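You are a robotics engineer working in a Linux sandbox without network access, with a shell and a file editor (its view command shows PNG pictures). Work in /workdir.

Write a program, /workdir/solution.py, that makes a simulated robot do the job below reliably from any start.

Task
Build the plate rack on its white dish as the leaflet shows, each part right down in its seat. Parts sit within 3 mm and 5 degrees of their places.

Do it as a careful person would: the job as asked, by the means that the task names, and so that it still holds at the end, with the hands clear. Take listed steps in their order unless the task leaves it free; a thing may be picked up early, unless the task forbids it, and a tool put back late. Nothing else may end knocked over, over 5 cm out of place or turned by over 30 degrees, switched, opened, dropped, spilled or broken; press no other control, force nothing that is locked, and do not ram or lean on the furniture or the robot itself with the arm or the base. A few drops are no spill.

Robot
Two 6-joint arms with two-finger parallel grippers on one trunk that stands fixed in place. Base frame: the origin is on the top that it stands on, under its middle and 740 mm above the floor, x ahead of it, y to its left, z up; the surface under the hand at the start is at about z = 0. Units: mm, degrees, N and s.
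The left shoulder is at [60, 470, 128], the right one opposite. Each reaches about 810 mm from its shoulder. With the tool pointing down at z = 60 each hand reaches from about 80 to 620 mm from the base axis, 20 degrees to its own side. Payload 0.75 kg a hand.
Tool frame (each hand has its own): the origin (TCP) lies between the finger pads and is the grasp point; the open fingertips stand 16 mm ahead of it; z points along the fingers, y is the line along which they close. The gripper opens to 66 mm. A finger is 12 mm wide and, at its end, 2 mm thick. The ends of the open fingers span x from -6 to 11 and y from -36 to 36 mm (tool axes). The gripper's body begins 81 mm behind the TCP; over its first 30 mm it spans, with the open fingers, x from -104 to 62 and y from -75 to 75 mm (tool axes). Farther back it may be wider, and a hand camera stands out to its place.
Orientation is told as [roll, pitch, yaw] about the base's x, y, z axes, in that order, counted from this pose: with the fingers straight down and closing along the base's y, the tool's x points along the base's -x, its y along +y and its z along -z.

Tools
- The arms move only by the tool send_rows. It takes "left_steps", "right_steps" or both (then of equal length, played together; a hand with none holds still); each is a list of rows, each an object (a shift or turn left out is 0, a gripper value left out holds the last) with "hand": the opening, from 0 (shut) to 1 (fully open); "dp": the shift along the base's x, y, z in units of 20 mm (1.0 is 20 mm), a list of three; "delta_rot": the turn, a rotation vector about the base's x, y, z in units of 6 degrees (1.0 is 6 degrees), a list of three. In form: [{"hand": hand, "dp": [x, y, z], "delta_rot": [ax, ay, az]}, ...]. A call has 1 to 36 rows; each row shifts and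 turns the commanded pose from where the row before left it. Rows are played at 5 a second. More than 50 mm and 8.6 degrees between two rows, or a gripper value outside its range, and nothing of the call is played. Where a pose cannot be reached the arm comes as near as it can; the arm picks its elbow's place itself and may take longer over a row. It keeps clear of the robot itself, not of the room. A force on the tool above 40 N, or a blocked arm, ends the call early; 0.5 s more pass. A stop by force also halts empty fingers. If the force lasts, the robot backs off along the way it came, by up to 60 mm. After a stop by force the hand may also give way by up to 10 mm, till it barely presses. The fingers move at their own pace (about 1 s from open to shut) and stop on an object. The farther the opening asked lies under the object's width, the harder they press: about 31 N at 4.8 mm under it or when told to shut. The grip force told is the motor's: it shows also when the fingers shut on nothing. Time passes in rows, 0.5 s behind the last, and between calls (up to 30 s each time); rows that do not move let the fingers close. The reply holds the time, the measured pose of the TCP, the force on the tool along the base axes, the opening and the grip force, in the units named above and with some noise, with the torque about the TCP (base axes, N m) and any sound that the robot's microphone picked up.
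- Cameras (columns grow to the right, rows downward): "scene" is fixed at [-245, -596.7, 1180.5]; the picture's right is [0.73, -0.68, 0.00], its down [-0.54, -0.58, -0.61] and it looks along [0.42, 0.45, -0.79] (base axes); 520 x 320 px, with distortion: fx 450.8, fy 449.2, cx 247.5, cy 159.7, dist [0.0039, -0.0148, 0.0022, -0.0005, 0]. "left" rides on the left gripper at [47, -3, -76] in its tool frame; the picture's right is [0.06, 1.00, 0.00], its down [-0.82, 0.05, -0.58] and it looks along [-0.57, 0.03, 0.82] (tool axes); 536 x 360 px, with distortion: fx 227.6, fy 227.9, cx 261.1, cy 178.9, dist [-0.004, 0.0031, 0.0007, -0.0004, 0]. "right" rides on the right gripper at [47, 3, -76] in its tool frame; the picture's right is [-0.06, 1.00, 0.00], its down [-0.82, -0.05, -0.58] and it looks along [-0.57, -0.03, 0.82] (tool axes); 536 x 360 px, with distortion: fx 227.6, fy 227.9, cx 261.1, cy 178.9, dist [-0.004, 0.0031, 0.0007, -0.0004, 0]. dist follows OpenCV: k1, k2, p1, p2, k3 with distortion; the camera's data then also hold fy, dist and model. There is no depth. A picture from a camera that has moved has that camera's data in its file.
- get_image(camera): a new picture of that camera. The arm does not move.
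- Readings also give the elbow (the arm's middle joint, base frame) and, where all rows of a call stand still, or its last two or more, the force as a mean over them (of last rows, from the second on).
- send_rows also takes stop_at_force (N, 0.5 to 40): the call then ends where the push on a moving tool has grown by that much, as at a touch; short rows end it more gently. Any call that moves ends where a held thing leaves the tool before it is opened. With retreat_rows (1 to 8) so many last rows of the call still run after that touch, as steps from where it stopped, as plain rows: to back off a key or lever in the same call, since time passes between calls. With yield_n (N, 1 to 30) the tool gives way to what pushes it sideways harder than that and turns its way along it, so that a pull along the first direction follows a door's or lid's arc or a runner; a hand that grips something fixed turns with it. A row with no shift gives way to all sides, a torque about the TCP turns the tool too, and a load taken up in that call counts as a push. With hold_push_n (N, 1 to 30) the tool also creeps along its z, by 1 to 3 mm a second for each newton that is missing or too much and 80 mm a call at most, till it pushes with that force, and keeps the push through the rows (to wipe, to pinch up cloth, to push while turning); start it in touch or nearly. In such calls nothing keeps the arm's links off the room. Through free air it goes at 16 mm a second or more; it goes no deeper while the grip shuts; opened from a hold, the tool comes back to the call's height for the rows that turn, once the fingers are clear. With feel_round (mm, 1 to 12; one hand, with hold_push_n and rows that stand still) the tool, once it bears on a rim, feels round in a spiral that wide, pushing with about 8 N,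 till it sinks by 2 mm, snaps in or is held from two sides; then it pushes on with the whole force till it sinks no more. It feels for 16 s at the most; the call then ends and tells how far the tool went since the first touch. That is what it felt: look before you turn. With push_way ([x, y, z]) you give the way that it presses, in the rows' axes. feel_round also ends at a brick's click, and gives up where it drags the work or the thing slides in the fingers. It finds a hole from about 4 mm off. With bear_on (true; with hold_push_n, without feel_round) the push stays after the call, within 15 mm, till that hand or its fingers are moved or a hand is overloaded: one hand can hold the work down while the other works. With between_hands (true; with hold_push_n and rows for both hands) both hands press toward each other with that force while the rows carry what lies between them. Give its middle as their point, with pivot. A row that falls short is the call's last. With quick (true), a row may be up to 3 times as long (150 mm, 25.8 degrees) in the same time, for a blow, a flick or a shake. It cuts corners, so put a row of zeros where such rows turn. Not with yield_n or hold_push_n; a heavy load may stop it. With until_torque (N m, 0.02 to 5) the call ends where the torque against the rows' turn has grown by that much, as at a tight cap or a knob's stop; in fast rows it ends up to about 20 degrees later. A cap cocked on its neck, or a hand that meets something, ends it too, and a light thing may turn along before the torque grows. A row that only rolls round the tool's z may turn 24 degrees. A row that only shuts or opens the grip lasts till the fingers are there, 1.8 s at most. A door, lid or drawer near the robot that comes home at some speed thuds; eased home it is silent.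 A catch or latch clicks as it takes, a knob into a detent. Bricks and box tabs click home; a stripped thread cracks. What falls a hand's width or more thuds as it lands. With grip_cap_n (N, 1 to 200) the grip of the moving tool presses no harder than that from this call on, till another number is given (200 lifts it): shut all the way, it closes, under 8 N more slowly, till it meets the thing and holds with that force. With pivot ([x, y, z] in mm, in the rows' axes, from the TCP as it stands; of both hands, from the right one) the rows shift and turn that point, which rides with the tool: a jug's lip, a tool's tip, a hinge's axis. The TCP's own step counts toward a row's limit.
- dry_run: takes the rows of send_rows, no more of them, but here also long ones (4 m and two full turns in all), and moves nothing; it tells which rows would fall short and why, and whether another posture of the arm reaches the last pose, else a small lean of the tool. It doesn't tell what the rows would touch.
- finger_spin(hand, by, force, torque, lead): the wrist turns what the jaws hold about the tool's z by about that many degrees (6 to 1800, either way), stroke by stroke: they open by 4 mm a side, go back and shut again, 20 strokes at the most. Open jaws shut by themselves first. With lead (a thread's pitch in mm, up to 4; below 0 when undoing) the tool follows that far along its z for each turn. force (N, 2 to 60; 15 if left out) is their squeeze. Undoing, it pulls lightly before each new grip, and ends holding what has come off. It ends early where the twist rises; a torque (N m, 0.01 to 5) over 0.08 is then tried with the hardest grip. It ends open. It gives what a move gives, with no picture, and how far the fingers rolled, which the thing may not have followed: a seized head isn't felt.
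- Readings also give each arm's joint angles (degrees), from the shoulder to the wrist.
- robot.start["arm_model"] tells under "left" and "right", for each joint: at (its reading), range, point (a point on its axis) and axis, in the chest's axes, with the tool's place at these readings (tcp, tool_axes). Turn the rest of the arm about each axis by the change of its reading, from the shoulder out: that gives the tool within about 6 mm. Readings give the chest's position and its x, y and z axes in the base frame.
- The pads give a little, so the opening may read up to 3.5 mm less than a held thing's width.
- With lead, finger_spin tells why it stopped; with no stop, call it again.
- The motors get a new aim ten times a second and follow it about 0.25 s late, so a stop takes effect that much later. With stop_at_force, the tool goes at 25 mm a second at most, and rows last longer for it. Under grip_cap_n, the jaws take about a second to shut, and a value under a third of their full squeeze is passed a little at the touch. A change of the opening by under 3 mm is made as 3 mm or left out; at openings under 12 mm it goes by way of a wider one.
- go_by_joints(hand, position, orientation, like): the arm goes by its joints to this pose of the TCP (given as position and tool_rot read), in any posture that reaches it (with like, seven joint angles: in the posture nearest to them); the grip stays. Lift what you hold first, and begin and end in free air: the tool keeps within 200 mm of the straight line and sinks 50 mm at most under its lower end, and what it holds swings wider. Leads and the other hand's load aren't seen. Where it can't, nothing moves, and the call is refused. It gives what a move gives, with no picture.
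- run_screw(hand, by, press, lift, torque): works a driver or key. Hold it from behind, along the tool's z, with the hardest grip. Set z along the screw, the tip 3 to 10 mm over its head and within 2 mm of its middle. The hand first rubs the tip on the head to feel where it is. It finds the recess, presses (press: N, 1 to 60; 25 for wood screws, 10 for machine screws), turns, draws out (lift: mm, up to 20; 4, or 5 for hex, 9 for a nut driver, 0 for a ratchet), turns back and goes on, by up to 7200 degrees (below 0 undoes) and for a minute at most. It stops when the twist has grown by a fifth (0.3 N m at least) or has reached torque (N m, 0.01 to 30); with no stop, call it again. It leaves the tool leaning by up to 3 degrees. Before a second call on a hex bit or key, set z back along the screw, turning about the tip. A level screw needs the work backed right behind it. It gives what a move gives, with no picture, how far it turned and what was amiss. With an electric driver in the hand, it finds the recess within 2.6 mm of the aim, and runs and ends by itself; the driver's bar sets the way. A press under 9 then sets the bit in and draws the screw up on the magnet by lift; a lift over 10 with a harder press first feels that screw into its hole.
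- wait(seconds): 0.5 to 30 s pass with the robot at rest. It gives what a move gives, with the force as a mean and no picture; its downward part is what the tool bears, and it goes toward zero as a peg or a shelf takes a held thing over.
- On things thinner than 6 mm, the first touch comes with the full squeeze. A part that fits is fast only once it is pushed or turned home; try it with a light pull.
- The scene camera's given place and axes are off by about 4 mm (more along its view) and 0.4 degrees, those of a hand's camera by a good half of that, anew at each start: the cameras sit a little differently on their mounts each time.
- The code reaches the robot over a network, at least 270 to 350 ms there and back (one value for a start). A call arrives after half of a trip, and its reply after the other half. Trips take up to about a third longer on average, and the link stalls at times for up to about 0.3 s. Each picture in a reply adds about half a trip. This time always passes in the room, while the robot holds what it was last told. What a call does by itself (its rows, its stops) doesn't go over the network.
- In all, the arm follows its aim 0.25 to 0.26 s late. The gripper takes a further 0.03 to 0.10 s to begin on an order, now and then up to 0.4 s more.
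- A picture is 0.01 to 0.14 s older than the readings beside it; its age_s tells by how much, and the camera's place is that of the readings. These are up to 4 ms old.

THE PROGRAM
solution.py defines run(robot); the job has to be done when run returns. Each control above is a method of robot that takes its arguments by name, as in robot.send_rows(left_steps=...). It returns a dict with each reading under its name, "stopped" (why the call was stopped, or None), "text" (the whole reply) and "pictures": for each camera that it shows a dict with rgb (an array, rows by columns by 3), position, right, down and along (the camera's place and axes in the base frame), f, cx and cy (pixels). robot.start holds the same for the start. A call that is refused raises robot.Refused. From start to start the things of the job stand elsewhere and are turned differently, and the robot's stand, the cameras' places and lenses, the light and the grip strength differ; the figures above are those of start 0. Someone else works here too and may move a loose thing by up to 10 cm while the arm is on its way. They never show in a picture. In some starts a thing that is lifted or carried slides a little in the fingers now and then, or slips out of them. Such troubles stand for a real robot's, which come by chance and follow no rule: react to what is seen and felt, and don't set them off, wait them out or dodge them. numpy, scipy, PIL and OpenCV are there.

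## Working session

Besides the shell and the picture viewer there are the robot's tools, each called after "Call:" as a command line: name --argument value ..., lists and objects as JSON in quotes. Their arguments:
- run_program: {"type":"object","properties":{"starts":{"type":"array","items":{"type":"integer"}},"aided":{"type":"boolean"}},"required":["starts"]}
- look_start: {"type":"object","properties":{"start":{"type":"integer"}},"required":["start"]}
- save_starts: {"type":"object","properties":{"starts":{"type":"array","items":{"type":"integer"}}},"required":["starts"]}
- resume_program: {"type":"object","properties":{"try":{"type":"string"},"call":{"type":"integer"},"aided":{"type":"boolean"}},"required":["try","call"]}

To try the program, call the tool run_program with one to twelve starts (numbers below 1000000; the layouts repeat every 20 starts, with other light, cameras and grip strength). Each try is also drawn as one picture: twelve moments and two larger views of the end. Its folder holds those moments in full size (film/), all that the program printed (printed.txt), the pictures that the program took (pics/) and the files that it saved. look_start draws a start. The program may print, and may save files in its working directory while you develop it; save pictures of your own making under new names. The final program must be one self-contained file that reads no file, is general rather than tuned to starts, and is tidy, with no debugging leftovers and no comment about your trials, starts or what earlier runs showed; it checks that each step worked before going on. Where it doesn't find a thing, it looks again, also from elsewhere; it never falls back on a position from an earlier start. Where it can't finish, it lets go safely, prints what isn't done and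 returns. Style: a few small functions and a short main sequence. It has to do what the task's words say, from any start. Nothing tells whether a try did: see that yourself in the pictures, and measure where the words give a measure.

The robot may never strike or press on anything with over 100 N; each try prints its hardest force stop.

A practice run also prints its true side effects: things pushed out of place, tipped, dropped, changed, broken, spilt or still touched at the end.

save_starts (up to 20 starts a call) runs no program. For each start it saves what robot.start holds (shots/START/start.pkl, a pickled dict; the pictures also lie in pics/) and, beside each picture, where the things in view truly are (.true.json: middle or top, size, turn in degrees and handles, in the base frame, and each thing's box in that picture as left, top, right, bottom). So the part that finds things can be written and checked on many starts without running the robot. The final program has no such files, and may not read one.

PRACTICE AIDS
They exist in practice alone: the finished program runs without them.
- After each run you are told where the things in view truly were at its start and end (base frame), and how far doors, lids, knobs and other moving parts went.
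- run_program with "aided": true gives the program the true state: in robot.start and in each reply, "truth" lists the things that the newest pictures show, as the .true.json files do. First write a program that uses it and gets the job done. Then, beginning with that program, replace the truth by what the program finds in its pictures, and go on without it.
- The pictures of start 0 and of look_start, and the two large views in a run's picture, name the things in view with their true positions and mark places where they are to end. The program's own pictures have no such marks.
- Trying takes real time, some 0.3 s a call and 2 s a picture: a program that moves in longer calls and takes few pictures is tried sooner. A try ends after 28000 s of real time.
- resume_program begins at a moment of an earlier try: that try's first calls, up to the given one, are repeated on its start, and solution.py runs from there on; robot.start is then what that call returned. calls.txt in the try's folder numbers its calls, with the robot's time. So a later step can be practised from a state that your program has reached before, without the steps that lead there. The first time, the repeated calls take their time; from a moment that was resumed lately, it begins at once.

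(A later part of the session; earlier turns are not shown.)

```bash
cd /workdir && cat src/c_vision.py src/d_arm.py
```

```text
# ---------------------------------------------------------------- pictures

def soft(x, width):
    return 1 / (1 + np.exp(-np.clip(x / width, -30, 30)))


def white_of(rgb):
    """The colour of a picture's brightest tenth."""
    colours = cv2.GaussianBlur(rgb, (0, 0), 2).reshape(-1, 3).astype(np.float32)
    level = colours.min(axis=1)
    return np.median(colours[level >= np.percentile(level, 90)], axis=0)


def colour_maps(image):
    """For each colour of edge, how well each pixel of a white-balanced picture fits it."""
    red, green, blue = np.moveaxis(image, 2, 0)
    wood = soft(green - blue - 0.72 * (red - green), 0.006) * soft(red - blue - 0.25 * green - 0.03, 0.012)
    teal = soft(0.74 * green - red - 0.01, 0.012)
    frame = soft(blue - 1.06 * red - 0.01, 0.012) * (1 - teal) * soft(blue - 0.2, 0.03)
    neutral = soft(0.15 * green + 0.015 - abs(red - blue), 0.012) * (1 - teal)
    white = soft(image.min(axis=2) - 0.42, 0.05) * (1 - wood)
    steel = 0.55 + 0.45 * neutral * soft(green - 0.25, 0.04)
    return np.array([wood, teal, frame, white, steel, wood], np.float32)


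def contrast(step, level):
    """From 0 to 1: how clear an edge is that has this step of colour at this brightness."""
    return step ** 2 / (step ** 2 + (0.07 * (level + 0.25)) ** 2) * (0.6 + 0.4 * step / (step + 0.15))


class View:
    """A hand camera's picture, with the arm's joint readings at that moment."""

    def __init__(self, picture, arm):
        self.lens, self.arm, self.q = picture, arm, arm.q
        self.image = cv2.GaussianBlur(picture["rgb"].astype(np.float32), (0, 0), 0.5) / arm.white
        self.colours = colour_maps(self.image)
        self.free = np.pad(np.ones(np.subtract(self.image.shape[:2], 6), np.uint8), 3)
        self.free = self.free_of([apply(inv(arm.mount()), hull) for hull in finger_hulls(arm.opening)], 6)

    def camera(self):
        return self.arm.tool(self.q) @ self.arm.mount()

    def pixels(self, points):
        lens, depth = self.lens, np.maximum(points[..., 2], 3)
        a, b = np.clip(points[..., 0] / depth, -20, 20), np.clip(points[..., 1] / depth, -20, 20)
        (k1, k2, p1, p2, _), r = lens["dist"], np.minimum(a * a + b * b, 3)
        bulge = 1 + k1 * r + k2 * r * r
        return np.stack([(a * (bulge + 2 * (p1 * b + p2 * a)) + p2 * r) * lens["f"] + lens["cx"],
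                         (b * (bulge + 2 * (p1 * b + p2 * a)) + p1 * r) * lens["fy"] + lens["cy"]], axis=-1)

    def cells(self, pixels):
        """The row and column of each pixel, kept within the picture."""
        cells = np.clip(pixels.round().astype(int), 0, np.subtract(self.free.shape[::-1], 1))
        return cells[..., 1], cells[..., 0]

    def free_of(self, hulls, margin):
        """The mask of usable pixels without those near these convex solids (camera frame)."""
        covered = np.zeros_like(self.free)
        for hull in hulls:
            cv2.fillConvexPoly(covered, cv2.convexHull(self.pixels(hull).round().astype(np.int32)), 1)
        return self.free * (1 - cv2.dilate(covered, np.ones((2 * margin + 1,) * 2, np.uint8)))


def outline(edges, T):
    """Edge samples at one or many poses in the camera frame: points, outward normals, facing?, crease?"""
    point, way, a, b = (edges[:, i:i + 3] @ np.swapaxes(T[..., :3, :3], -1, -2) for i in (0, 3, 6, 9))
    point = point + T[..., None, :3, 3]
    ray, radius = unit(point), edges[:, 12]
    normal = np.cross(way, ray)
    seen_a, seen_b = -(a * ray).sum(-1), -(b * ray).sum(-1)
    apart = 400 * np.linalg.norm(normal, axis=-1) / np.linalg.norm(point, axis=-1)
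    facing = ((np.maximum(seen_a, seen_b) > 0.05) | (radius > 0)) & (apart > 0.2 + np.arange(len(edges)) * 0.618 % 0.8)
    normal = unit(normal) * np.where((normal * (a + b)).sum(-1, keepdims=True) < 0, -1, 1)
    return point + normal * radius[:, None], normal, facing, np.minimum(seen_a, seen_b) > 0.03


def hidden(points, boxes, T, grow):
    """Which points (camera frame) lie behind the boxes of a thing at pose T."""
    eye, rays = inv(T)[:3, 3], (points @ T[:3, :3] + 1e-9)[:, None]
    t0, t1 = (boxes[:, :, 0] - grow - eye) / rays, (boxes[:, :, 1] + grow - eye) / rays
    enter, leave = np.minimum(t0, t1).max(axis=2), np.maximum(t0, t1).min(axis=2)
    end = 1 - (1 + 3 * max(grow, 0)) / np.linalg.norm(rays, axis=2)
    return ((enter < leave) & (enter > 0) & (enter < end)).any(axis=1)


def visible_edges(view, shape, T, others):
    """A shape's unhidden samples: pixels, normals, crease?, colours, and their pixel shifts per twist."""
    points, normals, facing, crease = outline(shape.edges, T)
    pixels = view.pixels(points)
    keep = np.flatnonzero(facing & (points[:, 2] > 20) & (view.free[view.cells(pixels)] > 0))
    for boxes, place, grow in [(shape.boxes, T, -0.3)] + [(other.boxes, place, 0.3) for other, place in others]:
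        if len(keep):
            keep = keep[~hidden(points[keep], boxes, place, grow)]
    points, normals = points[keep], unit(normals[keep, :2])
    slope = np.c_[normals, -(normals * points[:, :2]).sum(1) / points[:, 2]] * view.lens["f"] / points[:, 2:]
    slope = slope @ T[:3, :3]
    shifts = np.c_[slope, np.cross(apply(inv(T), points), slope)]
    return pixels[keep], normals, crease[keep], shape.edges[keep, 13].astype(int), shifts


def edges_across(view, pixels, normals, crease, colours, reach):
    """Along each sample's normal, in half pixels: the offsets of picture edges and how well they suit it."""
    offsets = np.arange(-reach - 2, reach + 2.1, 0.5)

    def profile(image, aside=0):
        spots = (pixels + aside * normals[:, ::-1] * (-1, 1))[:, None] + offsets[:, None] * normals[:, None]
        return cv2.remap(image, spots.astype(np.float32), None, cv2.INTER_LINEAR, borderMode=cv2.BORDER_REPLICATE)

    shade = sum(profile(view.image, aside) for aside in (-1, 0, 1)) / 3
    change = shade[:, 2:] - shade[:, :-2]
    step = cv2.GaussianBlur(np.linalg.norm(change, axis=2), (3, 1), 0)
    before, step, after = step[:, 2:-4], step[:, 3:-3], step[:, 4:-2]
    fits = sum(profile(view.colours[c]) * (colours == c)[:, None] for c in set(colours))
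    inner, outer = fits[:, 1:-7], fits[:, 7:-1]
    suits = np.where(crease[:, None], np.maximum(inner, outer) * (0.3 + 0.7 * np.minimum(inner, outer)),
                     inner * (1 - 0.4 * outer))
    suits = np.where((colours == HOLE)[:, None], inner * (change[:, 3:-3].sum(axis=2) < 0), suits)
    suits = suits * ((step > before) & (step >= after)) * profile(view.free)[:, 4:-4]
    fine = 0.25 * np.clip((before - after) / np.minimum(before - 2 * step + after, -1e-6), -1, 1)
    return offsets[4:-4] + fine, suits * contrast(step, shade[:, 4:-4].mean(axis=2))


def coarse_twist(shifts, root, suits, reach):
    """A random search within the covariance root @ root.T for the twist that meets the most edges."""
    some = RANDOM.permutation(len(shifts))[:300]
    table = cv2.dilate(suits[some].astype(np.float32), np.ones((1, reach // 3 | 1)))
    table = cv2.GaussianBlur(table, (0, 1), reach / 5)
    modes = np.linalg.svd(shifts[some] @ root, full_matrices=False)[2][:8]
    effect = (shifts[some] @ root @ modes.T).T
    tries = RANDOM.normal(size=(100 * reach, len(modes)))
    for width in (0.4, 0.25, 0.15, 0.1):
        columns = np.clip(((tries @ effect + reach) * 2).round().astype(int), 0, table.shape[1] - 1)
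        best = tries[np.argsort(0.5 * (tries ** 2).sum(1) - table[np.arange(len(some)), columns].sum(1))[:25]]
        tries = np.vstack([best, np.repeat(best, reach, 0) + width * RANDOM.normal(size=(25 * reach, len(modes)))])
    return root @ modes.T @ best[0]


def grade(scores, shifts):
    """How well samples match: their mean, but less if those that fix the length- or crosswise place don't."""
    if len(scores) < 10:
        return 0.0
    share = unit(shifts[:, :3])[:, :2] ** 2
    return min(scores.mean(), 1.5 * ((scores @ share + 0.8) / (share.sum(axis=0) + 2)).min())


def match(view, group, prior, others):
    """Fits (shape, pose in the camera frame) pairs to a picture, starting from a joint covariance.

    Gives their twists, the information that the picture holds on these, and each one's grade and sample count.
    """
    twist, root, reach = np.zeros(len(prior)), np.linalg.cholesky(prior), None
    while reach != 3:
        placed = [(shape, T @ pose_of(part)) for (shape, T), part in zip(group, twist.reshape(-1, 6))]
        found = [visible_edges(view, *placed[k], placed[:k] + placed[k + 1:] + others) for k in range(len(group))]
        owner = np.concatenate([np.full(len(edges[0]), k) for k, edges in enumerate(found)])
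        if len(owner) < 6:
            return 0 * twist, 0 * prior, np.zeros(len(group)), np.zeros(len(group))
        *samples, own_shifts = map(np.concatenate, zip(*found))
        shifts = (np.eye(len(group))[owner][:, :, None] * own_shifts[:, None]).reshape(len(owner), -1)
        doubt = np.percentile(np.linalg.norm(shifts @ root, axis=1), 90)
        reach = int(np.clip(4 * doubt + 1, 4, 36)) if reach is None else max(3, reach // 3)
        offsets, suits = edges_across(view, *samples, reach)
        offsets += (shifts @ twist)[:, None]
        if reach > 5:
            twist = twist + coarse_twist(shifts, root * min(1.5, reach / (3 * doubt)), suits, reach)
        for width in (2.5, 2, 1.5, 1.2) if reach > 5 else (1.5, 1.2, 1, 0.8, 0.8):
            votes = suits * np.exp(-0.5 * ((offsets - (shifts @ twist)[:, None]) / width) ** 2)
            weights = 1 / (votes.sum(axis=1) + 0.15)
            information = shifts.T @ (shifts * (weights * votes.sum(axis=1))[:, None])
            pull = shifts.T @ (weights * (votes * offsets).sum(axis=1))
            twist = prior @ np.linalg.solve(np.eye(len(prior)) + information @ prior, pull)
    grades = [grade(votes.max(axis=1)[owner == k], own_shifts[owner == k]) for k in range(len(group))]
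    return twist, information, np.array(grades), np.bincount(owner, minlength=len(group))


def edge_evidence(view, colour):
    """For twelve directions of the outward normal: is there an edge of this colour near each pixel?"""
    dx, dy = (cv2.Sobel(view.image, -1, *order) / 8 for order in ((1, 0), (0, 1)))
    xx, xy, yy = ((a * b) @ np.ones(3, np.float32) for a, b in ((dx, dx), (dx, dy), (dy, dy)))
    clear, doubled = contrast(0.8 * np.sqrt(xx + yy), view.image[..., 1]), np.arctan2(2 * xy, xx - yy)
    maps = []
    for angle in np.arange(12, dtype=np.float32) * np.float32(np.pi / 6):
        inner, outer = (np.roll(view.colours[colour], (round(k * np.sin(angle)), round(k * np.cos(angle))), (0, 1))
                        for k in (2, -2))
        maps.append(cv2.dilate(clear * (np.cos(doubled - 2 * angle) > 0.7) * inner * (1 - 0.4 * outer), None,
                               iterations=3))
    return maps


def coloured_poses(view, edges, layers, attitude, free):
    """Of all places and turns on the table near the camera, those that put these samples on their colours."""
    into_camera, reach = inv(view.camera()), np.linalg.norm(edges[:, :2], axis=1).max()
    spots = np.mgrid[100:620:5, -520:520:5, 0:1].reshape(3, -1).T @ into_camera[:3, :3].T
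    middles = spots + apply(into_camera @ attitude, edges[:, :3].mean(axis=0))
    rows, columns = view.cells(view.pixels(middles))
    spots = spots[(np.linalg.norm(middles, axis=1) < 450) & (rows > 0) & (rows < 300)
                  & (columns > 0) & (columns < free.shape[1] - 1)].astype(np.float32)
    turns = np.array([into_camera @ at(yaw=yaw) @ attitude for yaw in np.arange(0, 360, np.clip(300 / reach, 3, 6))])
    worth = free * np.where([cv2.dilate(layer, None, iterations=3) > 0.4 for layer in view.colours], 2, -3)
    turn, spot = np.indices((len(turns), len(spots))).reshape(2, -1)
    credit = np.zeros(len(turn), np.int16)
    for point, layer in zip(edges[:30, :3], layers):
        offsets = (turns @ np.r_[point, 1])[:, :3].astype(np.float32)
        credit += worth[layer][view.cells(view.pixels(offsets[turn] + spots[spot]))]
        keep = credit >= min(np.percentile(credit, 55 if len(credit) > 3000 else 0), credit.max() - 4)
        turn, spot, credit = turn[keep], spot[keep], credit[keep]
    keep = np.argsort(-credit)[:2000]
    poses = turns[turn[keep]]
    poses[:, :3, 3] += spots[spot[keep]]
    return poses


def likely_poses(view, shape, attitude, free, count=3):
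    """Scans a picture for a shape that rests in this attitude; gives the best (score, pose) pairs."""
    edges = RANDOM.permutation(shape.edges[shape.edges[:, 13] != HOLE])[:160]
    colours, layer = np.unique(edges[:, 13].astype(int), return_inverse=True)
    telling = edges[np.argsort(edges[:, 13] == STEEL, kind="stable")]
    poses = coloured_poses(view, telling, telling[:, 13].astype(int), attitude, free)
    evidence = np.array([edge_evidence(view, colour) for colour in colours])
    points, normals, facing, _ = outline(edges, poses)
    cells = view.cells(view.pixels(points))
    direction = np.round(np.arctan2(normals[..., 1], normals[..., 0]) * 6 / np.pi).astype(int) % 12
    scores = (facing * free[cells] * (evidence[(layer, direction) + cells] - 0.25)).sum(axis=1) / facing.sum(axis=1)
    best, middles = [], points.mean(axis=1)
    for _ in range(count):
        k = scores.argmax()
        best.append((scores[k], view.camera() @ poses[k]))
        scores[np.linalg.norm(middles - middles[k], axis=1) < 15] = -1
    return best


# ---------------------------------------------------------------- arms

JOINTS = [0, 1, 3, 4, 5, 6]
FULL_OPENING = 66.0
BASE, OFFSET, SAG, GAIN, DRIFT, MOUNT = range(6)
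ARM_DOUBT = np.array([[6, 6, 4, *np.radians([1.0, 1.0, 1.5])],
                      np.radians([2.5] * 6),
                      np.radians([0, 0.4, 0.6, 0.8, 0.8, 0]),
                      [0.01] * 6,
                      [0.8, 0.8, 0.8, *np.radians([0.2] * 3)],
                      [2, 2, 2, *np.radians([0.3] * 3)]])
DEAD_BAND = np.radians([0.13, 0.5, 0.42, 0.18, 0.22, 0.1])


def eased(count):
    """Fractions of a way that starts and ends gently."""
    return (1 - np.cos(np.arange(1, count + 1) * np.pi / count)) / 2


class Arm:
    """One arm: its readings, a model of where its tool truly is, and moves that allow for joint friction."""

    def __init__(self, robot, side, slot):
        start, self.robot, self.side, self.slot = robot.start, robot, side, slot
        model, chest = start["arm_model"][side], framed(start["chest position"], start["chest axes"])
        self.zero, self.limits = (np.radians(model[key])[JOINTS] for key in ("at", "range"))
        self.hinges = apply(chest, np.array(model["point"])[JOINTS])
        self.axes = unit(np.array(model["axis"])[JOINTS] @ chest[:3, :3].T)
        self.home = chest @ framed(model["tcp"], model["tool_axes"])
        self.error, self.load, self.held = np.zeros((6, 6)), 0.0, None
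        self.read(start)
        self.command, self.bias, self.way = self.chain(self.q)[0], np.zeros(6), np.zeros(6)
        self.last_seen_from = self.command
        self.camera_place = inv(self.command) @ self.camera_of(start["pictures"][side])
        self.white = white_of(start["pictures"][side]["rgb"])

    @staticmethod
    def camera_of(picture):
        return framed(picture["position"], [picture[axis] for axis in ("right", "down", "along")])

    def read(self, reply):
        told = pointing_down(*reply[self.side + "_position"], *reply[self.side + "_tool_rot"])
        self.q = self.invert(self.chain, told, np.radians(reply[self.side + "_joint angles"])[JOINTS])[0]
        self.opening = reply[self.side + "_opening"]

    def chain(self, q):
        """The tool's pose at these joint angles and the twist of each joint, as a column."""
        T, axes, hinges = np.eye(4), [], []
        for axis, hinge, angle in zip(self.axes, self.hinges, q - self.zero):
            axes.append(T[:3, :3] @ axis)
            hinges.append(apply(T, hinge))
            turn = cv2.Rodrigues(axis * angle)[0]
            T = T @ pose(hinge - turn @ hinge, turn)
        return T @ self.home, np.c_[np.cross(hinges, axes), axes].T, hinges

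    def weight_torques(self, q):
        """What the links' weight and the load put on each joint, in N m."""
        T, twists, hinges = self.chain(q)
        masses = [(0.8, (hinges[1] + hinges[2]) / 2, 2), (0.8, (hinges[2] + hinges[4]) / 2, 3),
                  (0.9, apply(T, -110 * AXES[2]), 6), (self.load, T[:3, 3], 6)]
        return sum(-9.81e-3 * kg * (twists[2] + twists[3] * y - twists[4] * x) * (np.arange(6) < joints)
                   for kg, (x, y, _), joints in masses)

    def true_chain(self, q):
        """Like chain, with the arm's errors as far as they are known."""
        error, foot = self.error, pose(self.hinges[0])
        T, twists, _ = self.chain(q + error[OFFSET] + error[SAG] * self.weight_torques(q)
                                  + error[GAIN] * (q - self.zero))
        stand = foot @ pose_of(error[BASE]) @ inv(foot)
        return stand @ T @ pose_of(error[DRIFT]), adjoint(stand) @ twists

    def tool(self, q=None):
        return self.true_chain(self.q if q is None else q)[0]

    def mount(self):
        return self.camera_place @ pose_of(self.error[MOUNT])

    def twists(self, q, size, camera=False):
        """How the tool, or its camera, moves with each number of the filter's state."""
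        T, joints = self.true_chain(q)
        matrix = np.zeros((6, size))
        matrix[:, self.slot] = np.hstack([adjoint(pose(self.hinges[0])), joints, joints * self.weight_torques(q),
                                          joints * (q - self.zero), adjoint(T), adjoint(T @ self.mount()) * camera])
        return matrix

    def correct(self, change):
        self.error += change.reshape(6, 6)

    @staticmethod
    def invert(chain, goal, q):
        """Joint angles near q that bring the tool to the goal, and whether they get it there."""
        weight = np.array([1, 1, 1, 200, 200, 200])
        for _ in range(25):
            T, twists = chain(q)[:2]
            miss = step_between(T, goal) * weight
            if np.linalg.norm(miss) < 0.01:
                return q, True
            slope = adjoint(pose(-T[:3, 3])) @ twists * weight[:, None]
            step = np.linalg.solve(slope.T @ slope + 4 * np.eye(6), slope.T @ miss)
            q = (q + step * min(1, 0.5 / np.abs(step).max()) + np.pi) % (2 * np.pi) - np.pi
        return q, False

    def solve(self, goal, margin=3):
        """The readings at which the tool truly is at the goal, or None if that is not well within reach."""
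        x, y, _ = apply(goal, -200 * AXES[2]) - self.hinges[1]
        waist = -np.arctan2(y, x)
        seed = np.array([waist, 0.2, 1.3, 0, 1.5, 0])
        seed[5] = np.arctan2(*(inv(goal) @ self.chain(seed)[0])[1::-1, 0])
        q, there = self.invert(self.true_chain, goal, seed)
        room = np.minimum(q - self.limits[:, 0], self.limits[:, 1] - q) - np.radians([0, 0, 22, 0, 0, 0])
        return q if there and np.degrees(room.min()) > margin else None

    def picture(self):
        picture = self.robot.get_image(camera=self.side)["pictures"][self.side]
        self.q = self.invert(self.chain, self.camera_of(picture) @ inv(self.camera_place), self.q)[0]
        return View(picture, self)

    def send(self, rows):
        for first in range(0, len(rows), 36):
            reply = self.robot.send_rows(**{self.side + "_steps": rows[first:first + 36]})
            self.read(reply)
            if reply["stopped"]:
                self.command, self.bias, self.way = self.chain(self.q)[0], np.zeros(6), np.zeros(6)
                raise Trouble(f"the {self.side} arm was stopped: {reply['stopped']}")

    def follow(self, path, learn=True):
        """Plays joint readings, one a row, aiming each joint past its dead band on the way it turns."""
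        rows, turned_at = [], self.q.copy()
        for q in path:
            moved = np.abs(q - turned_at) > np.radians(0.03)
            self.way[moved], turned_at[moved] = np.sign(q - turned_at)[moved], q[moved]
            aim = q + self.bias + self.way * DEAD_BAND
            before, self.command = self.command, self.chain(aim)[0]
            step = step_between(before, self.command) / np.repeat([20, np.radians(6)], 3)
            count = int(max(np.linalg.norm(step[:3]) / 2.4, np.linalg.norm(step[3:]) / 1.4)) + 1
            rows += [{"dp": (step[:3] / count).tolist(), "delta_rot": (step[3:] / count).tolist()}] * count
        self.send(rows)
        if learn:
            self.bias = np.clip(self.bias + 0.8 * (path[-1] - self.q), -0.04, 0.04)

    def slide(self, goal, speed=8.0, learn=True):
        """Moves the tool straight to the goal, at so many mm a row."""
        start, q, path = self.tool(), self.q, []
        step = step_between(start, goal)
        for part in eased(int(max(np.linalg.norm(step[:3]), 200 * np.linalg.norm(step[3:])) / speed) + 2):
            turn = pose_of(step * part)
            q, there = self.invert(self.true_chain, pose(start[:3, 3] + turn[:3, 3], (turn @ start)[:3, :3]), q)
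            if not there:
                raise Trouble(f"the {self.side} arm cannot reach that far")
            path.append(q)
        self.follow(path, learn)

    def settle(self, goal, point=np.zeros(3), within=0.7, tries=4):
        """Slides again and again until this point of the tool frame is where the goal puts it."""
        for _ in range(tries):
            if np.linalg.norm(apply(self.tool(), point) - apply(goal, point), axis=-1).max() < within:
                return
            self.slide(goal)

    def set_opening(self, opening):
        if abs(opening - self.opening) > 1:
            self.send([{"hand": opening / FULL_OPENING}] * 2)

    def close(self):
        self.send([{"hand": 0.0}] * 3)
```

```bash
cd /workdir && cat src/e_scene.py src/f_moves.py
```

```text
# ---------------------------------------------------------------- what is known of the scene

GOOD_MATCH = 0.2
FIXTURES = ["dish", *STANDS]
DBG = []


class Thing:
    """A part or a fixture; its pose T is in the base frame, or in the tool frame of the arm that holds it."""

    def __init__(self, kind, slot):
        self.kind, self.shape, self.slot = kind, SHAPES[kind], slot
        self.T, self.holder, self.seat, self.lost = None, None, None, True
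        self.hits, self.samples, self.matched = 0, 0, False

    def world(self):
        return self.holder.tool() @ self.T if self.holder else self.T

    def twists(self, size):
        """How the thing moves with each number of the filter's state."""
        matrix = self.holder.twists(self.holder.q, size) if self.holder else np.zeros((6, size))
        matrix[:, self.slot] += adjoint(self.world())
        return matrix

    def doubt(self, mm, degrees):
        """The covariance of a slip between the fingers, or of a shift on the spot if the thing isn't held."""
        if not self.holder:
            return spread(mm, degrees, pose(self.shape.size * (0, 0, 0.5)))
        rolls = 1 if self.kind == "hoop" else 0.15
        return spread(mm * np.array([1, 0.1, 1]), degrees * np.array([rolls, 1, 0.15]), inv(self.T))

    def overlaps(self, shape, T):
        return (box_distance(apply(inv(self.world()) @ T, shape.edges[:, :3]), self.shape.boxes) < 2).mean() > 0.3

    def correct(self, change):
        if not self.lost:
            self.T = self.T @ pose_of(change)


class Scene:
    """The Kalman filter over both arms' errors and all things' poses."""

    def __init__(self, robot, kinds):
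        self.arms = [Arm(robot, side, slice(36 * k, 36 * k + 36)) for k, side in enumerate(("left", "right"))]
        self.things = [Thing(kind, slice(72 + 6 * k, 78 + 6 * k)) for k, kind in enumerate(kinds)]
        self.size = 72 + 6 * len(kinds)
        self.cov = np.diag(np.r_[np.tile(ARM_DOUBT.ravel(), 2), np.ones(6 * len(kinds))] ** 2)

    def of_kind(self, kind):
        return [thing for thing in self.things if thing.kind == kind]

    def known(self, *but):
        return [thing for thing in self.things if not thing.lost and thing not in but]

    def put(self, thing, T, doubt, moves_with=None, holder=None):
        """Gives a thing a new pose, whose error is that of something else (its twists) plus a doubt."""
        link = np.zeros((6, self.size)) if moves_with is None else adjoint(inv(T)) @ moves_with
        rows = link @ self.cov
        self.cov[thing.slot], self.cov[:, thing.slot] = rows, rows.T
        self.cov[thing.slot, thing.slot] = rows @ link.T + doubt
        thing.T, thing.holder, thing.lost, thing.hits = T, holder, False, 0

    def loosen(self, thing, doubt):
        self.cov[thing.slot, thing.slot] += doubt
        thing.hits = 0

    def drift(self, arm, keep, scale=1.0):
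        """Lets the part of an arm's error that its model doesn't explain fade to this share, and adds a new one."""
        numbers = np.arange(self.size)[arm.slot].reshape(6, 6)[DRIFT]
        arm.error[DRIFT] *= keep
        self.cov[numbers] *= keep
        self.cov[:, numbers] *= keep
        self.cov[numbers, numbers] += (1 - keep ** 2) * (scale * ARM_DOUBT[DRIFT]) ** 2

    def seen_moving(self, view, things):
        """How things seem to move in a view, each in its own frame, with each number of the state."""
        camera = view.arm.twists(view.q, self.size, camera=True)
        return np.vstack([adjoint(inv(thing.world())) @ (thing.twists(self.size) - camera) for thing in things])

    def fuse(self, H, prior, twist, information):
        """Spreads a fitted twist, which had this prior covariance, over the whole state."""
        gain = self.cov @ H.T
        change = gain @ np.linalg.solve(prior, twist)
        self.cov -= gain @ np.linalg.solve(np.eye(len(prior)) + information @ prior, information) @ gain.T
        self.cov = (self.cov + self.cov.T) / 2
        for member in self.arms + self.things:
            member.correct(change[member.slot])

    def placed(self, view, things):
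        into_camera = inv(view.camera())
        return [(thing.shape, into_camera @ thing.world()) for thing in things]

    def samples_in(self, view, thing):
        return len(visible_edges(view, *self.placed(view, [thing])[0], self.placed(view, self.known(thing)))[0])

    def update(self, view, group, least=GOOD_MATCH):
        """Corrects the state by those of these things that match the picture; False if none does."""
        if not group:
            return False
        H = self.seen_moving(view, group)
        prior = H @ self.cov @ H.T + np.kron(np.eye(len(group)), spread(0.12, 0.06))
        twist, information, grades, _ = match(view, self.placed(view, group), prior,
                                              self.placed(view, self.known(*group)))
        if grades.min() < least:
            return self.update(view, [thing for thing, value in zip(group, grades) if value >= least], least)
        self.fuse(H, prior, twist, information)
        for thing in group:
            thing.hits, thing.matched = thing.hits + 1, True
        return True

    def observe(self, view, things):
        """Takes in a picture: first the things that are well known, all together, then each of the others."""
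        arm, told = view.arm, view.arm.chain(view.q)[0]
        way = np.linalg.norm(step_between(arm.last_seen_from, told) * (1, 1, 1, 200, 200, 200))
        arm.last_seen_from = told
        self.drift(arm, np.exp(-(way + 1) / 100))
        for thing in things:
            thing.matched, thing.samples = False, self.samples_in(view, thing)
        things = sorted([thing for thing in things if thing.samples >= 12], key=lambda thing: -thing.samples)
        steady = [thing for thing in things if thing.hits >= 2 and not thing.holder]
        if not self.update(view, steady) and sum(thing.samples for thing in steady) > 100:
            self.drift(arm, 0, 4)
            self.update(view, steady, 1.3 * GOOD_MATCH)
        for thing in things:
            if thing not in steady:
                self.update(view, [thing])

    def detect(self, thing, views, attitudes):
        """Searches pictures for a thing wherever it may be, and enters it; True if it was found."""
        shape, others, guesses, best = thing.shape, self.known(thing), [], (25, None, None)
        if thing.kind in STANDS:
            shape = shape.with_parts(SHAPES[STANDS[thing.kind][0]], STANDS[thing.kind][1])
        for view in views:
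            hulls = [apply(T, np.array(list(product(*box)))) for other, T in self.placed(view, others)
                     for box in other.boxes]
            free = view.free_of([hull for hull in hulls if hull[:, 2].min() > 20], 2)
            guesses += [(*guess, view) for attitude in attitudes for guess in likely_poses(view, shape, attitude, free)]

        def refined(T, view, degrees):
            prior = spread(4, degrees, pose((0, 0, 0), T[:3, :3].T))
            twist, _, grades, counts = match(view, [(shape, inv(view.camera()) @ T)], prior, self.placed(view, others))
            return T @ pose_of(twist), (grades[0] - GOOD_MATCH) * counts[0]

        for s0, T, view in sorted(guesses, key=lambda guess: -guess[0])[:10]:
            T, merit = refined(T, view, (4, 4, 3))
            if merit > 0 and not any(other.overlaps(shape, T) for other in others):
                merit += sum(refined(T, other, 1.5)[1] for other in views if other is not view)
                best = max(best, (merit, T, view), key=lambda entry: entry[0])
                DBG.append((s0, merit, 0, 0, T, views.index(view)))
        if best[2]:
            self.adopt(thing, *best[1:], views)
        return best[2] is not None

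    def adopt(self, thing, T, view, views):
        """Enters a thing that seems to be at T in one view, and refines its pose by all the views."""
        if thing.lost and thing.kind in FIXTURES:
            level = at(*T[:2, 3], BOARD_TOP, yaw=np.degrees(np.arctan2(T[1, 0], T[0, 0])))
            self.put(thing, level, spread((30, 30, 0.2), (0.03, 0.03, 8)))
        elif thing.lost:
            self.put(thing, T, spread(30, 10))
        H, noise = self.seen_moving(view, [thing]), spread(3, 1.5)
        prior = H @ self.cov @ H.T
        self.fuse(H, prior, prior @ np.linalg.solve(prior + noise, twist_of(inv(thing.T) @ T)), np.linalg.inv(noise))
        for other in sorted(views, key=lambda other: (other is not view, -self.samples_in(other, thing))):
            self.observe(other, [thing])


# ---------------------------------------------------------------- moving about and looking

def furniture_points():
    """Points on the board and on the leaning leaflet, in the dish's frame."""
    board = np.mgrid[-120:201:10, -430:431:10, 0:1].reshape(3, -1).T
    y, z = np.mgrid[-210:221:10, -16:320:10].reshape(2, -1)
    return np.vstack([board, np.c_[229 + 0.6 * z, y, z]])


FURNITURE = furniture_points()
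SOUGHT = ["dish", "hoop stand", "peg stand", "cup", "rail", "rail", "bar", "bar", "divider stand"]
PARKED = (200, 400, 280, 0, 10, 0)
LOOKOUTS = [(300, 100, 220, 0, 20, 0), (280, 320, 240, 0, 18, 0), (470, 320, 220, 0, 20, 0),
            (470, 160, 175, 0, 0, -90), (470, 400, 220, 0, 10, -90), (290, 420, 230, 0, 15, -90)]


def on_side(arm, x, y, z, roll, pitch, yaw):
    """A tool pose that is given for the left arm, mirrored for the right one."""
    side = 1 if arm.side == "left" else -1
    return pointing_down(x, side * y, z, side * roll, pitch, side * yaw)


def obstacles(scene, *but):
    points = [apply(thing.T, thing.shape.edges[::2, :3]) for thing in scene.known(*but) if not thing.holder]
    points += [apply(dish.T, FURNITURE) for dish in scene.known() if dish.kind == "dish"]
    return np.vstack(points + [np.zeros((0, 3))])


def clearance(points, tool, opening, held=None):
    """How near the points come to the hand at this pose and to what it holds; 50 if all are farther off."""
    nearest = 50.0
    for T, boxes in [(tool, hand_boxes(opening))] + ([(tool @ held.T, held.shape.boxes)] if held else []):
        local = apply(inv(T), points)
        near = ((local > boxes[:, :, 0].min(axis=0) - 50) & (local < boxes[:, :, 1].max(axis=0) + 50)).all(axis=1)
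        nearest = min(nearest, box_distance(local[near], boxes).min(initial=50))
    return nearest


def joint_path(arm, a, b):
    """Readings from a to b, one a row, at an easy pace."""
    step = step_between(arm.chain(a)[0], arm.chain(b)[0])
    rows = max(np.linalg.norm(step[:3]) / 24, np.degrees(np.linalg.norm(step[3:])) / 5,
               np.degrees(np.abs(b - a).max()) / 5)
    return [a + part * (b - a) for part in eased(int(rows) + 3)] if rows > 0.05 else [b]


def highest(arm, T, height):
    """The readings for this pose raised to the height, or as near to that as the arm can go."""
    for lift in np.r_[np.arange(height - T[2, 3], 0, -15), 0]:
        q = arm.solve(raised(T, lift), margin=0)
        if q is not None:
            return q
    return None


def travel(scene, arm, goal, lowest=0):
    """Goes up, across and down to the goal, only as high as is needed to stay clear of everything."""
    start, end, points = arm.tool(), arm.solve(goal, margin=0), obstacles(scene)
    if end is None:
        raise Trouble(f"the {arm.side} arm cannot reach that place")
    best = (-1, [])
    for height in np.arange(max(lowest, min(start[2, 3], goal[2, 3])), 360, 20):
        up, over = highest(arm, start, height), highest(arm, goal, height)
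        up = arm.q if up is None else up
        across = joint_path(arm, up, over)
        room = min(clearance(points, arm.tool(q), arm.opening, arm.held) for q in [up] + across)
        if room > best[0] + 1:
            best = (room, joint_path(arm, arm.q, up) + across + joint_path(arm, over, end))
        if room > 18:
            break
    if best[0] < 4:
        raise Trouble(f"no free way for the {arm.side} arm")
    arm.follow(best[1])


def park(scene, arm):
    goal = on_side(arm, *PARKED)
    if np.linalg.norm(arm.tool()[:3, 3] - goal[:3, 3]) > 60:
        travel(scene, arm, goal, 200)


def take_turn(scene, arm):
    """Gets the other arm out of this one's way."""
    for other in scene.arms:
        if other is not arm:
            park(scene, other)


def view_from(scene, arm, lookout):
    take_turn(scene, arm)
    travel(scene, arm, on_side(arm, *lookout), 190)
    return arm.picture()


def survey(scene):
    """Finds the dish with each arm, then the stands with their parts, then the loose parts."""
    views = [view_from(scene, arm, lookout) for arm in scene.arms for lookout in LOOKOUTS]
    for arm in scene.arms:
        if not scene.detect(scene.things[0], [view for view in views if view.arm is arm], [at(z=BOARD_TOP)]):
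            raise Trouble("the dish was not found")
    for thing in scene.things:
        if thing.lost and thing.kind in SOUGHT and scene.detect(thing, views, [at(z=BOARD_TOP)]):
            kind, places = STANDS.get(thing.kind, (None, []))
            for part, place in zip(scene.of_kind(kind), places):
                scene.put(part, thing.T @ place, spread((0.7, 0.7, 0.3), (2, 1, 0.5)), thing.twists(scene.size))
    for view in views:
        scene.observe(view, [thing for thing in scene.known() if thing.kind not in SOUGHT])


def look(scene, arm, *needed):
    """Takes in a new picture; raises Trouble if one of the needed things isn't about where it should be."""
    view = arm.picture()
    scene.observe(view, scene.known())
    for thing in needed:
        if not thing.matched:
            scene.loosen(thing, thing.doubt(6, 7))
            if not scene.update(view, [thing], 1.2 * GOOD_MATCH):
                raise Trouble(f"the {thing.kind} is not seen where it should be")
    return view
```

```bash
cd /workdir && cat src/g_skills.py src/z_debug.py build.py fake.py viz.py t_det.py t4.py
```

```text
# ---------------------------------------------------------------- seats and grips

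class Seat:
    """Where a part belongs: its x axis runs between two points of what bears it, and it sinks in so deep."""

    def __init__(self, kind, depth, *ends):
        self.kind, self.depth, self.ends, self.part = kind, depth, ends, None

    def world(self):
        return self.part.world()

    def twists(self, size):
        return self.part.twists(size)

    def place(self):
        a, b = (apply(bearer.world(), np.array(point)) for bearer, point in self.ends)
        return at(*(a + b) / 2, yaw=np.degrees(np.arctan2(*(b - a)[1::-1])))

    def miss(self, part):
        """How far a part's foot is beside and above this seat, at its worst end."""
        feet = apply(inv(self.place()) @ part.world(), FEET[self.kind])
        beside = min(np.linalg.norm((feet - FEET[self.kind][::way])[:, :2], axis=1).max() for way in (1, -1))
        return beside, feet[:, 2].max()


FEET = {kind: np.array([(-x, 0, 0), (x, 0, 0)], float)
        for kind, x in dict(bar=95, rail=100, hoop=46, peg=0, cup=65, divider=24.5).items()}
HOOP_DEPTH, PEG_DEPTH, CUP_FLOOR = 22.0, 25.0, 3.0


def rack_seats(dish):
    """All seats in the leaflet's order; like parts go from the far side of the arm that sets them."""
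    bars = [Seat("bar", 10, (dish, (-95, y, DISH_FLOOR)), (dish, (95, y, DISH_FLOOR))) for y in BAR_FRAMES]
    rails = [Seat("rail", 25, *[(bar, (x, 0, 15.1)) for bar in bars]) for x in (-BAR_NOTCH, BAR_NOTCH)]
    hoops = [Seat("hoop", HOOP_DEPTH, *[(rail, (x, 0, 36 - HOOP_DEPTH)) for rail in rails]) for x in RAIL_HOLES]
    pegs = [Seat("peg", PEG_DEPTH, *[(bar, (x + side, 0, 40 - PEG_DEPTH)) for side in (-1, 1)])
            for bar in bars[::-1] for x in (BAR_HOLE, -BAR_HOLE)]
    cup = Seat("cup", 10, (dish, (-65, CUP_FRAME, DISH_FLOOR)), (dish, (65, CUP_FRAME, DISH_FLOOR)))
    divider = Seat("divider", 85 - CUP_FLOOR, (cup, (0, -25, CUP_FLOOR)), (cup, (0, 25, CUP_FLOOR)))
    return bars + rails + hoops + pegs + [cup, divider]


GRIPS = {
    "bar": [pointing_down(0, 0, 34, pitch=lean) for lean in (-10, -20, 0, -30)],
    "rail": [pointing_down(x, 0, 28, pitch=lean) for x, lean in ((0, -20), (0, -30), (-25, -20), (-25, -30), (0, -40))],
    "hoop": [pointing_down(0, 0, 94, roll=roll) for roll in (-25, 25)],
    "peg": [pointing_down(0, 0, 96, pitch=lean) for lean in (0, -10, -20)],
    "cup": [pointing_down(0, 0, 76, pitch=lean) for lean in (0, -15, 15)],
    "divider": [pointing_down(0, 0, 98, pitch=lean) for lean in (0, -15)],
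}


def turns_of(kind):
    """The turns about its upright axis that leave a part as it was."""
    return [at(yaw=yaw) for yaw in range(0, 360, 15 if kind == "peg" else 180)]


def opening_for(part):
    return min(FULL_OPENING, part.shape.size[1] + 16)


def easiest_turn(arm, kind, T, grip, points, opening, lift):
    """The cost and the turn for gripping a part that is at T; the cost is infinite if there is no way."""
    best = (np.inf, None)
    for turn in turns_of(kind):
        tool = T @ turn @ grip
        q = arm.solve(tool)
        if q is None or arm.solve(raised(tool, lift)) is None or arm.solve(tool @ at(z=-50)) is None:
            continue
        room = min(clearance(points, tool @ at(z=-back), opening) for back in (0, 20))
        if room > 1.5:
            cost = 0.5 * max(0, 12 - room) + 0.5 * abs(q[5]) + abs(q[3]) + 4 * max(0, 1 - q[2])
            best = min(best, (cost, turn), key=lambda entry: entry[0])
    return best


def plan(scene, parts, seat):
    """The arm, part, grip and turn that bring one of these parts into the seat most easily, or None."""
    best = (np.inf, None)
    bearers = [getattr(bearer, "part", bearer) for bearer, _ in seat.ends]
    for arm, (rank, grip) in product(scene.arms, enumerate(GRIPS[seat.kind])):
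        opening = opening_for(parts[0])
        set_cost, set_turn = easiest_turn(arm, seat.kind, seat.place(), grip, obstacles(scene, *bearers), opening,
                                          seat.depth + 25)
        for part in parts if set_turn is not None else []:
            take_cost, take_turn = easiest_turn(arm, seat.kind, part.T, grip, obstacles(scene, part), opening, 50)
            cost = 0.5 * rank + set_cost + take_cost
            best = min(best, (cost, (arm, part, take_turn, grip, set_turn)), key=lambda entry: entry[0])
    return best[1]


# ---------------------------------------------------------------- taking and setting parts

def pick(scene, arm, part, turn, grip):
    """Takes a part with this grip and lifts it free; afterwards its own frame is turned to suit the grip."""
    clear = 24 + part.shape.size[2] - grip[2, 3]
    take_turn(scene, arm)
    arm.set_opening(FULL_OPENING)
    travel(scene, arm, part.T @ turn @ grip @ at(z=-clear - 20))
    for back in (clear, 0, 0):
        scene.loosen(part, spread((2, 2, 0), (0, 0, 2)) if back else spread(0.3, 0.3))
        look(scene, arm, part)
        if back:
            arm.set_opening(opening_for(part))
        arm.settle(part.T @ turn @ grip @ at(z=-back), within=1.2)
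    arm.close()
    if abs(arm.opening - part.shape.size[1] + 1.5) > 3:
        raise Trouble(f"the fingers shut to {arm.opening} mm on the {part.kind}")
    off = twist_of(inv(arm.tool()) @ part.T @ turn @ grip) * (1, 0, 1, part.kind == "hoop", 1, 0)
    scene.put(part, pose_of(off) @ inv(grip), spread((1, 0.5, 1), (0.5, 1, 0.5), grip), holder=arm)
    arm.held, arm.load = part, WEIGHTS[part.kind]
    if part.seat:
        part.seat.part, part.seat = None, None
    arm.slide(raised(arm.tool(), 45), speed=6)
    check_hold(scene, arm, 1)


WEIGHTS = dict(bar=0.08, rail=0.09, hoop=0.06, peg=0.01, cup=0.08, divider=0.02)


def check_hold(scene, arm, slip):
    """Looks at the held part, which may have slid by about this much."""
    part = arm.held
    if arm.opening < part.shape.size[1] - 3.8:
        raise Trouble(f"the {part.kind} has left the fingers")
    scene.loosen(part, part.doubt(slip, 1.5 * slip))
    return look(scene, arm, part)


def let_go(scene, arm):
    """Opens the fingers where they are and backs away."""
    part = arm.held
    arm.slide(arm.tool(), learn=False)
    scene.put(part, part.world(), spread(1, 1), part.twists(scene.size))
    arm.held, arm.load = None, 0.0
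    arm.set_opening(opening_for(part) - 4)
    arm.slide(arm.tool() @ at(z=-45))
    arm.set_opening(FULL_OPENING)


def lower(arm, seat, goal, height):
    """Lowers the held part in small steps till it is down or meets something."""
    while height > -3:
        height -= 2.5 if height > seat.depth - 6 else 5
        arm.slide(raised(goal, height), learn=height > seat.depth + 1)
        LOG('  low', round(height,1), (inv(seat.place()) @ arm.held.world())[:3,3].round(1))
        if arm.tool()[2, 3] - goal[2, 3] > height + 4:
            return


def insert(scene, arm, seat, turn):
    """Brings the held part over its seat, lines it up by sight and lowers it in."""
    part = arm.held
    feet = FEET[seat.kind]

    def goal(nudge=(0, 0)):
        return seat.place() @ at(*nudge) @ turn @ inv(part.T)

    travel(scene, arm, raised(goal(), seat.depth + 22))
    check_hold(scene, arm, 1.5)
    for nudge in [(0, 0), (0, 0), (0.8, 0), (-0.8, 0), (0, 0.8), (0, -0.8)]:
        for height in (seat.depth + 10, seat.depth + 5):
            arm.settle(raised(goal(nudge), height), apply(part.T, feet))
            check_hold(scene, arm, 0.2)
        lower(arm, seat, goal(nudge), height)
        check_hold(scene, arm, 1.5)
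        LOG('after lower', np.round(seat.miss(part),1))
        if seat.miss(part)[1] < 4:
            return
        arm.slide(raised(arm.tool(), seat.depth + 12 - seat.miss(part)[1]))
        check_hold(scene, arm, 1)
    raise Trouble(f"the {part.kind} does not go into its seat")


def confirm(scene, arm, part, seat):
    """Looks whether a part that was let go sits in its seat, and if so books it there."""
    view = look(scene, arm, part)
    beside, above = seat.miss(part)
    LOG('confirm', round(beside,1), round(above,1))
    if beside > 3 or above > 4:
        raise Trouble(f"the {part.kind} is {beside:.1f} mm beside and {above:.1f} mm above its seat")
    tilt = 0.1 if part.kind in ("bar", "rail", "cup") else 1.5
    scene.put(part, seat.place(), spread((0.7, 0.5, 0.5), (tilt, tilt, 0.3)), seat.ends[0][0].twists(scene.size))
    scene.update(view, [part])
    seat.part, part.seat = part, seat


def move_part(scene, seat, way):
    arm, part, take_turn, grip, set_turn = way
    pick(scene, arm, part, take_turn, grip)
    insert(scene, arm, seat, set_turn)
    let_go(scene, arm)
    confirm(scene, arm, part, seat)


def fill(scene, seat, seats):
    """Sets a loose part into this seat, by way of a free one if no arm reaches both the part and the seat."""
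    parts = [part for part in scene.known() if part.kind == seat.kind and not part.seat]
    way = plan(scene, parts, seat)
    for halfway in [other for other in seats[::-1] if other.kind == seat.kind and not other.part and other is not seat]:
        first = None if way else plan(scene, parts, halfway)
        if first:
            move_part(scene, halfway, first)
            way = plan(scene, [halfway.part], seat)
    if not way:
        raise Trouble(f"no arm can bring a {seat.kind} to its seat")
    move_part(scene, seat, way)


def LOG(*a):
    pass


def run(robot):
    scene = Scene(robot, SOUGHT + ["hoop"] * 6 + ["peg"] * 4 + ["divider"])
    survey(scene)
    seats = rack_seats(scene.things[0])
    for seat in seats:
        fill(scene, seat, seats)
    for arm in scene.arms:
        park(scene, arm)
import pickle
def run(robot):
    KINDS=["dish"]
    scene=Scene(robot,KINDS);L=[robot.start]
    for arm in scene.arms:
        for lo in LOOKOUTS:
            try: v=view_from(scene,arm,lo)
            except Trouble as e: print(lo,e); continue
            L.append(dict(side=arm.side,pic=v.lens,q=v.q,opening=arm.opening,lo=lo))
            print(arm.side[0],np.round(step_between(on_side(arm,*lo),arm.tool())*[1,1,1,57,57,57],1),end=' ')
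    pickle.dump(L,open('log.pkl','wb'))
    print();print('done')
import glob,sys
parts=sorted(glob.glob('/workdir/src/[a-y]_*.py'))
s=''.join(open(p).read() for p in parts).rstrip()+'\n'
open('/workdir/prog.py','w').write(s)
if len(sys.argv)>1:
    if sys.argv[1]=='debug': s+='\n\n'+open('/workdir/src/z_debug.py').read()
    open('/workdir/solution.py','w').write(s)
print(len(s.splitlines()),'lines')
from viz import *
import pickle,time
class Fake:
    """ideal kinematic robot, for testing logic"""
    def __init__(s,start):
        s.start=start;s.r=dict(start);s.rows=0;s.calls=0;s.a={k:Arm(s,k,None) for k in('left','right')}
    def send_rows(s,**kw):
        s.calls+=1
        for k,a in s.a.items():
            rows=kw.get(k+'_steps',[]);assert len(rows)<=36;s.rows+=len(rows)
            for r in rows:
                dp=np.array(r.get('dp',[0,0,0]))*20;dr=np.array(r.get('delta_rot',[0,0,0]))*6;assert np.linalg.norm(dp)<50 and np.linalg.norm(dr)<8.6
                a.command=pose(a.command[:3,3]+dp,Rotation.from_rotvec(dr,degrees=True).as_matrix()@a.command[:3,:3])
                if not hasattr(a,'qc'): a.qc=a.q
                a.qc,ok=a.invert(a.chain,a.command,a.qc);assert ok
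                a.q=np.clip(a.q,a.qc-DEAD_BAND*1.1,a.qc+DEAD_BAND*1.1)
                if 'hand' in r: a.opening=r['hand']*66
            T=a.chain(a.q)[0];s.r[k+'_position']=T[:3,3];s.r[k+'_tool_rot']=show(T@at(pitch=180))[3:];s.r[k+'_joint angles']=np.insert(np.degrees(a.q),2,0);s.r[k+'_opening']=a.opening
        s.r['stopped']=None;return dict(s.r)
    def get_image(s,camera):
        a=s.a[camera];p=dict(s.start['pictures'][camera]);C=a.chain(a.q)[0]@a.camera_place;p.update(position=C[:3,3],right=C[:3,0],down=C[:3,1],along=C[:3,2]);return {'pictures':{camera:p}}
if __name__=='__main__':
    import solution
    f=Fake(pickle.load(open('shots/3/start.pkl','rb')));t=time.time();solution.run(f);print(f.rows,f.calls,time.time()-t)
from prog import *
from sheet import sheet
np.set_printoptions(suppress=True,linewidth=200,precision=2)
def overlay(scene,view,s=2,things=None):
    m=cv2.resize(np.clip(view.image**.8*230,0,255).astype(np.uint8),None,fx=s,fy=s,interpolation=cv2.INTER_CUBIC)
    C=inv(view.camera());placed={t:(t.shape,C@t.world()) for t in scene.known()};out={}
    for t in things or placed:
        e=visible_edges(view,*placed[t],[p for k,p in placed.items() if k is not t])
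        if len(e[0])<1: continue
        off,su=edges_across(view,*e[:4],3);q=(su*np.exp(-.5*(off/.8)**2)).max(1);out[t]=(len(q),q.mean())
        for (u,w),c in zip(e[0],q): cv2.circle(m,(int((u+.5)*s),int((w+.5)*s)),1 if s>=2 else 0,(0,255,0) if c>.2 else (255,0,255),-1)
    return m,out
def show(T): return np.r_[T[:3,3],Rotation.from_matrix(T[:3,:3]).as_euler('xyz',degrees=True)].round(1)
from viz import *
import prog
import pickle,sys,time,types
def setup(s):
    L=pickle.load(open(f'runs/008_start{s}/log.pkl','rb'))
    robot=types.SimpleNamespace(start=L[0])
    KINDS=["dish","hoop stand","peg stand","cup","rail","rail","bar","bar","divider stand"]+["hoop"]*6+["peg"]*4+["divider"]
    sc=Scene(robot,KINDS);A=dict(zip(('left','right'),sc.arms));views=[]
    for e in L[1:]:
        a=A[e['side']];a.q=e['q'];a.opening=e['opening'];views.append(View(e['pic'],a))
    return sc,[v for k,v in enumerate(views) if k%9 in (0,1,2,3,4,5)]
if __name__=='__main__':
  sc,views=setup(int(sys.argv[1]))

  for t in sc.things[:9]:
    DBG.clear();t0=time.time();ok=sc.detect(t,views,[at(z=16)]);print(t.kind,ok,ok and show(t.T),t.hits,round(time.time()-t0,1))
    for s0,m,v,c,T,i in DBG[:int(sys.argv[2])]: print('    v%d %.2f merit %.2f q %.2f n%d'%(i,s0,m,v,c),show(T).round().astype(int))
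    if ok and t.kind in STANDS:
        k,P=STANDS[t.kind]
        for p,T in zip(sc.of_kind(k),P): sc.put(p,t.T@T,spread(.7,2.5),t.twists(sc.size))
from t_det import *
for s in map(int,sys.argv[1:]):
  sc,views=setup(s);print('start',s)
  for t in sc.things[:9]:
    DBG.clear();ok=sc.detect(t,views,[at(z=16)]);D=sorted(DBG+[(0,-99,0,0,at(),0)],key=lambda d:-d[1]);b=D[0]
    o=[d for d in D if np.linalg.norm(d[4][:2,3]-b[4][:2,3])>20][:1]
    print(' ',t.kind,ok and show(t.T).round().astype(int),t.hits,'merit %d'%b[1],*['| next %d'%d[1]+str(show(d[4])[:2].round()) for d in o])
    if ok and t.kind in STANDS:
        k,P=STANDS[t.kind]
        for p,T in zip(sc.of_kind(k),P): sc.put(p,t.T@T,spread(.7,2.5),t.twists(sc.size))
```

View /workdir/start0/pics/000_scene.png

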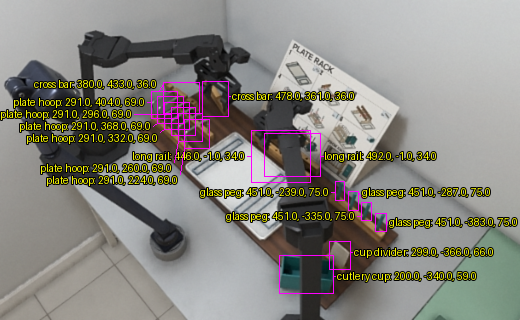

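```bash
cd /workdir && ls v | head -50; cat shots/3/*scene*.true.json 2>/dev/null | head -c 3000; ls shots/3; ls runs/008_start0 runs/008_start0/pics | head -40
```

```text
a.png
b.png
f_left.npy
f_right.npy
o1.txt
o2.txt
pics
start.pkl
runs/008_start0:
calls.txt
film
film.png
log.pkl
pics
printed.txt
solution.py

runs/008_start0/pics:
000_left.json
000_left.png
000_right.json
000_right.png
000_scene.json
000_scene.png
004_left.json
004_left.png
006_left.json
006_left.png
009_left.json
009_left.png
012_left.json
012_left.png
015_left.json
015_left.png
017_left.json
017_left.png
020_left.json
020_left.png
023_left.json
023_left.png
026_left.json
026_left.png
030_right.json
030_right.png
033_right.json
033_right.png
035_right.json
035_right.png
```

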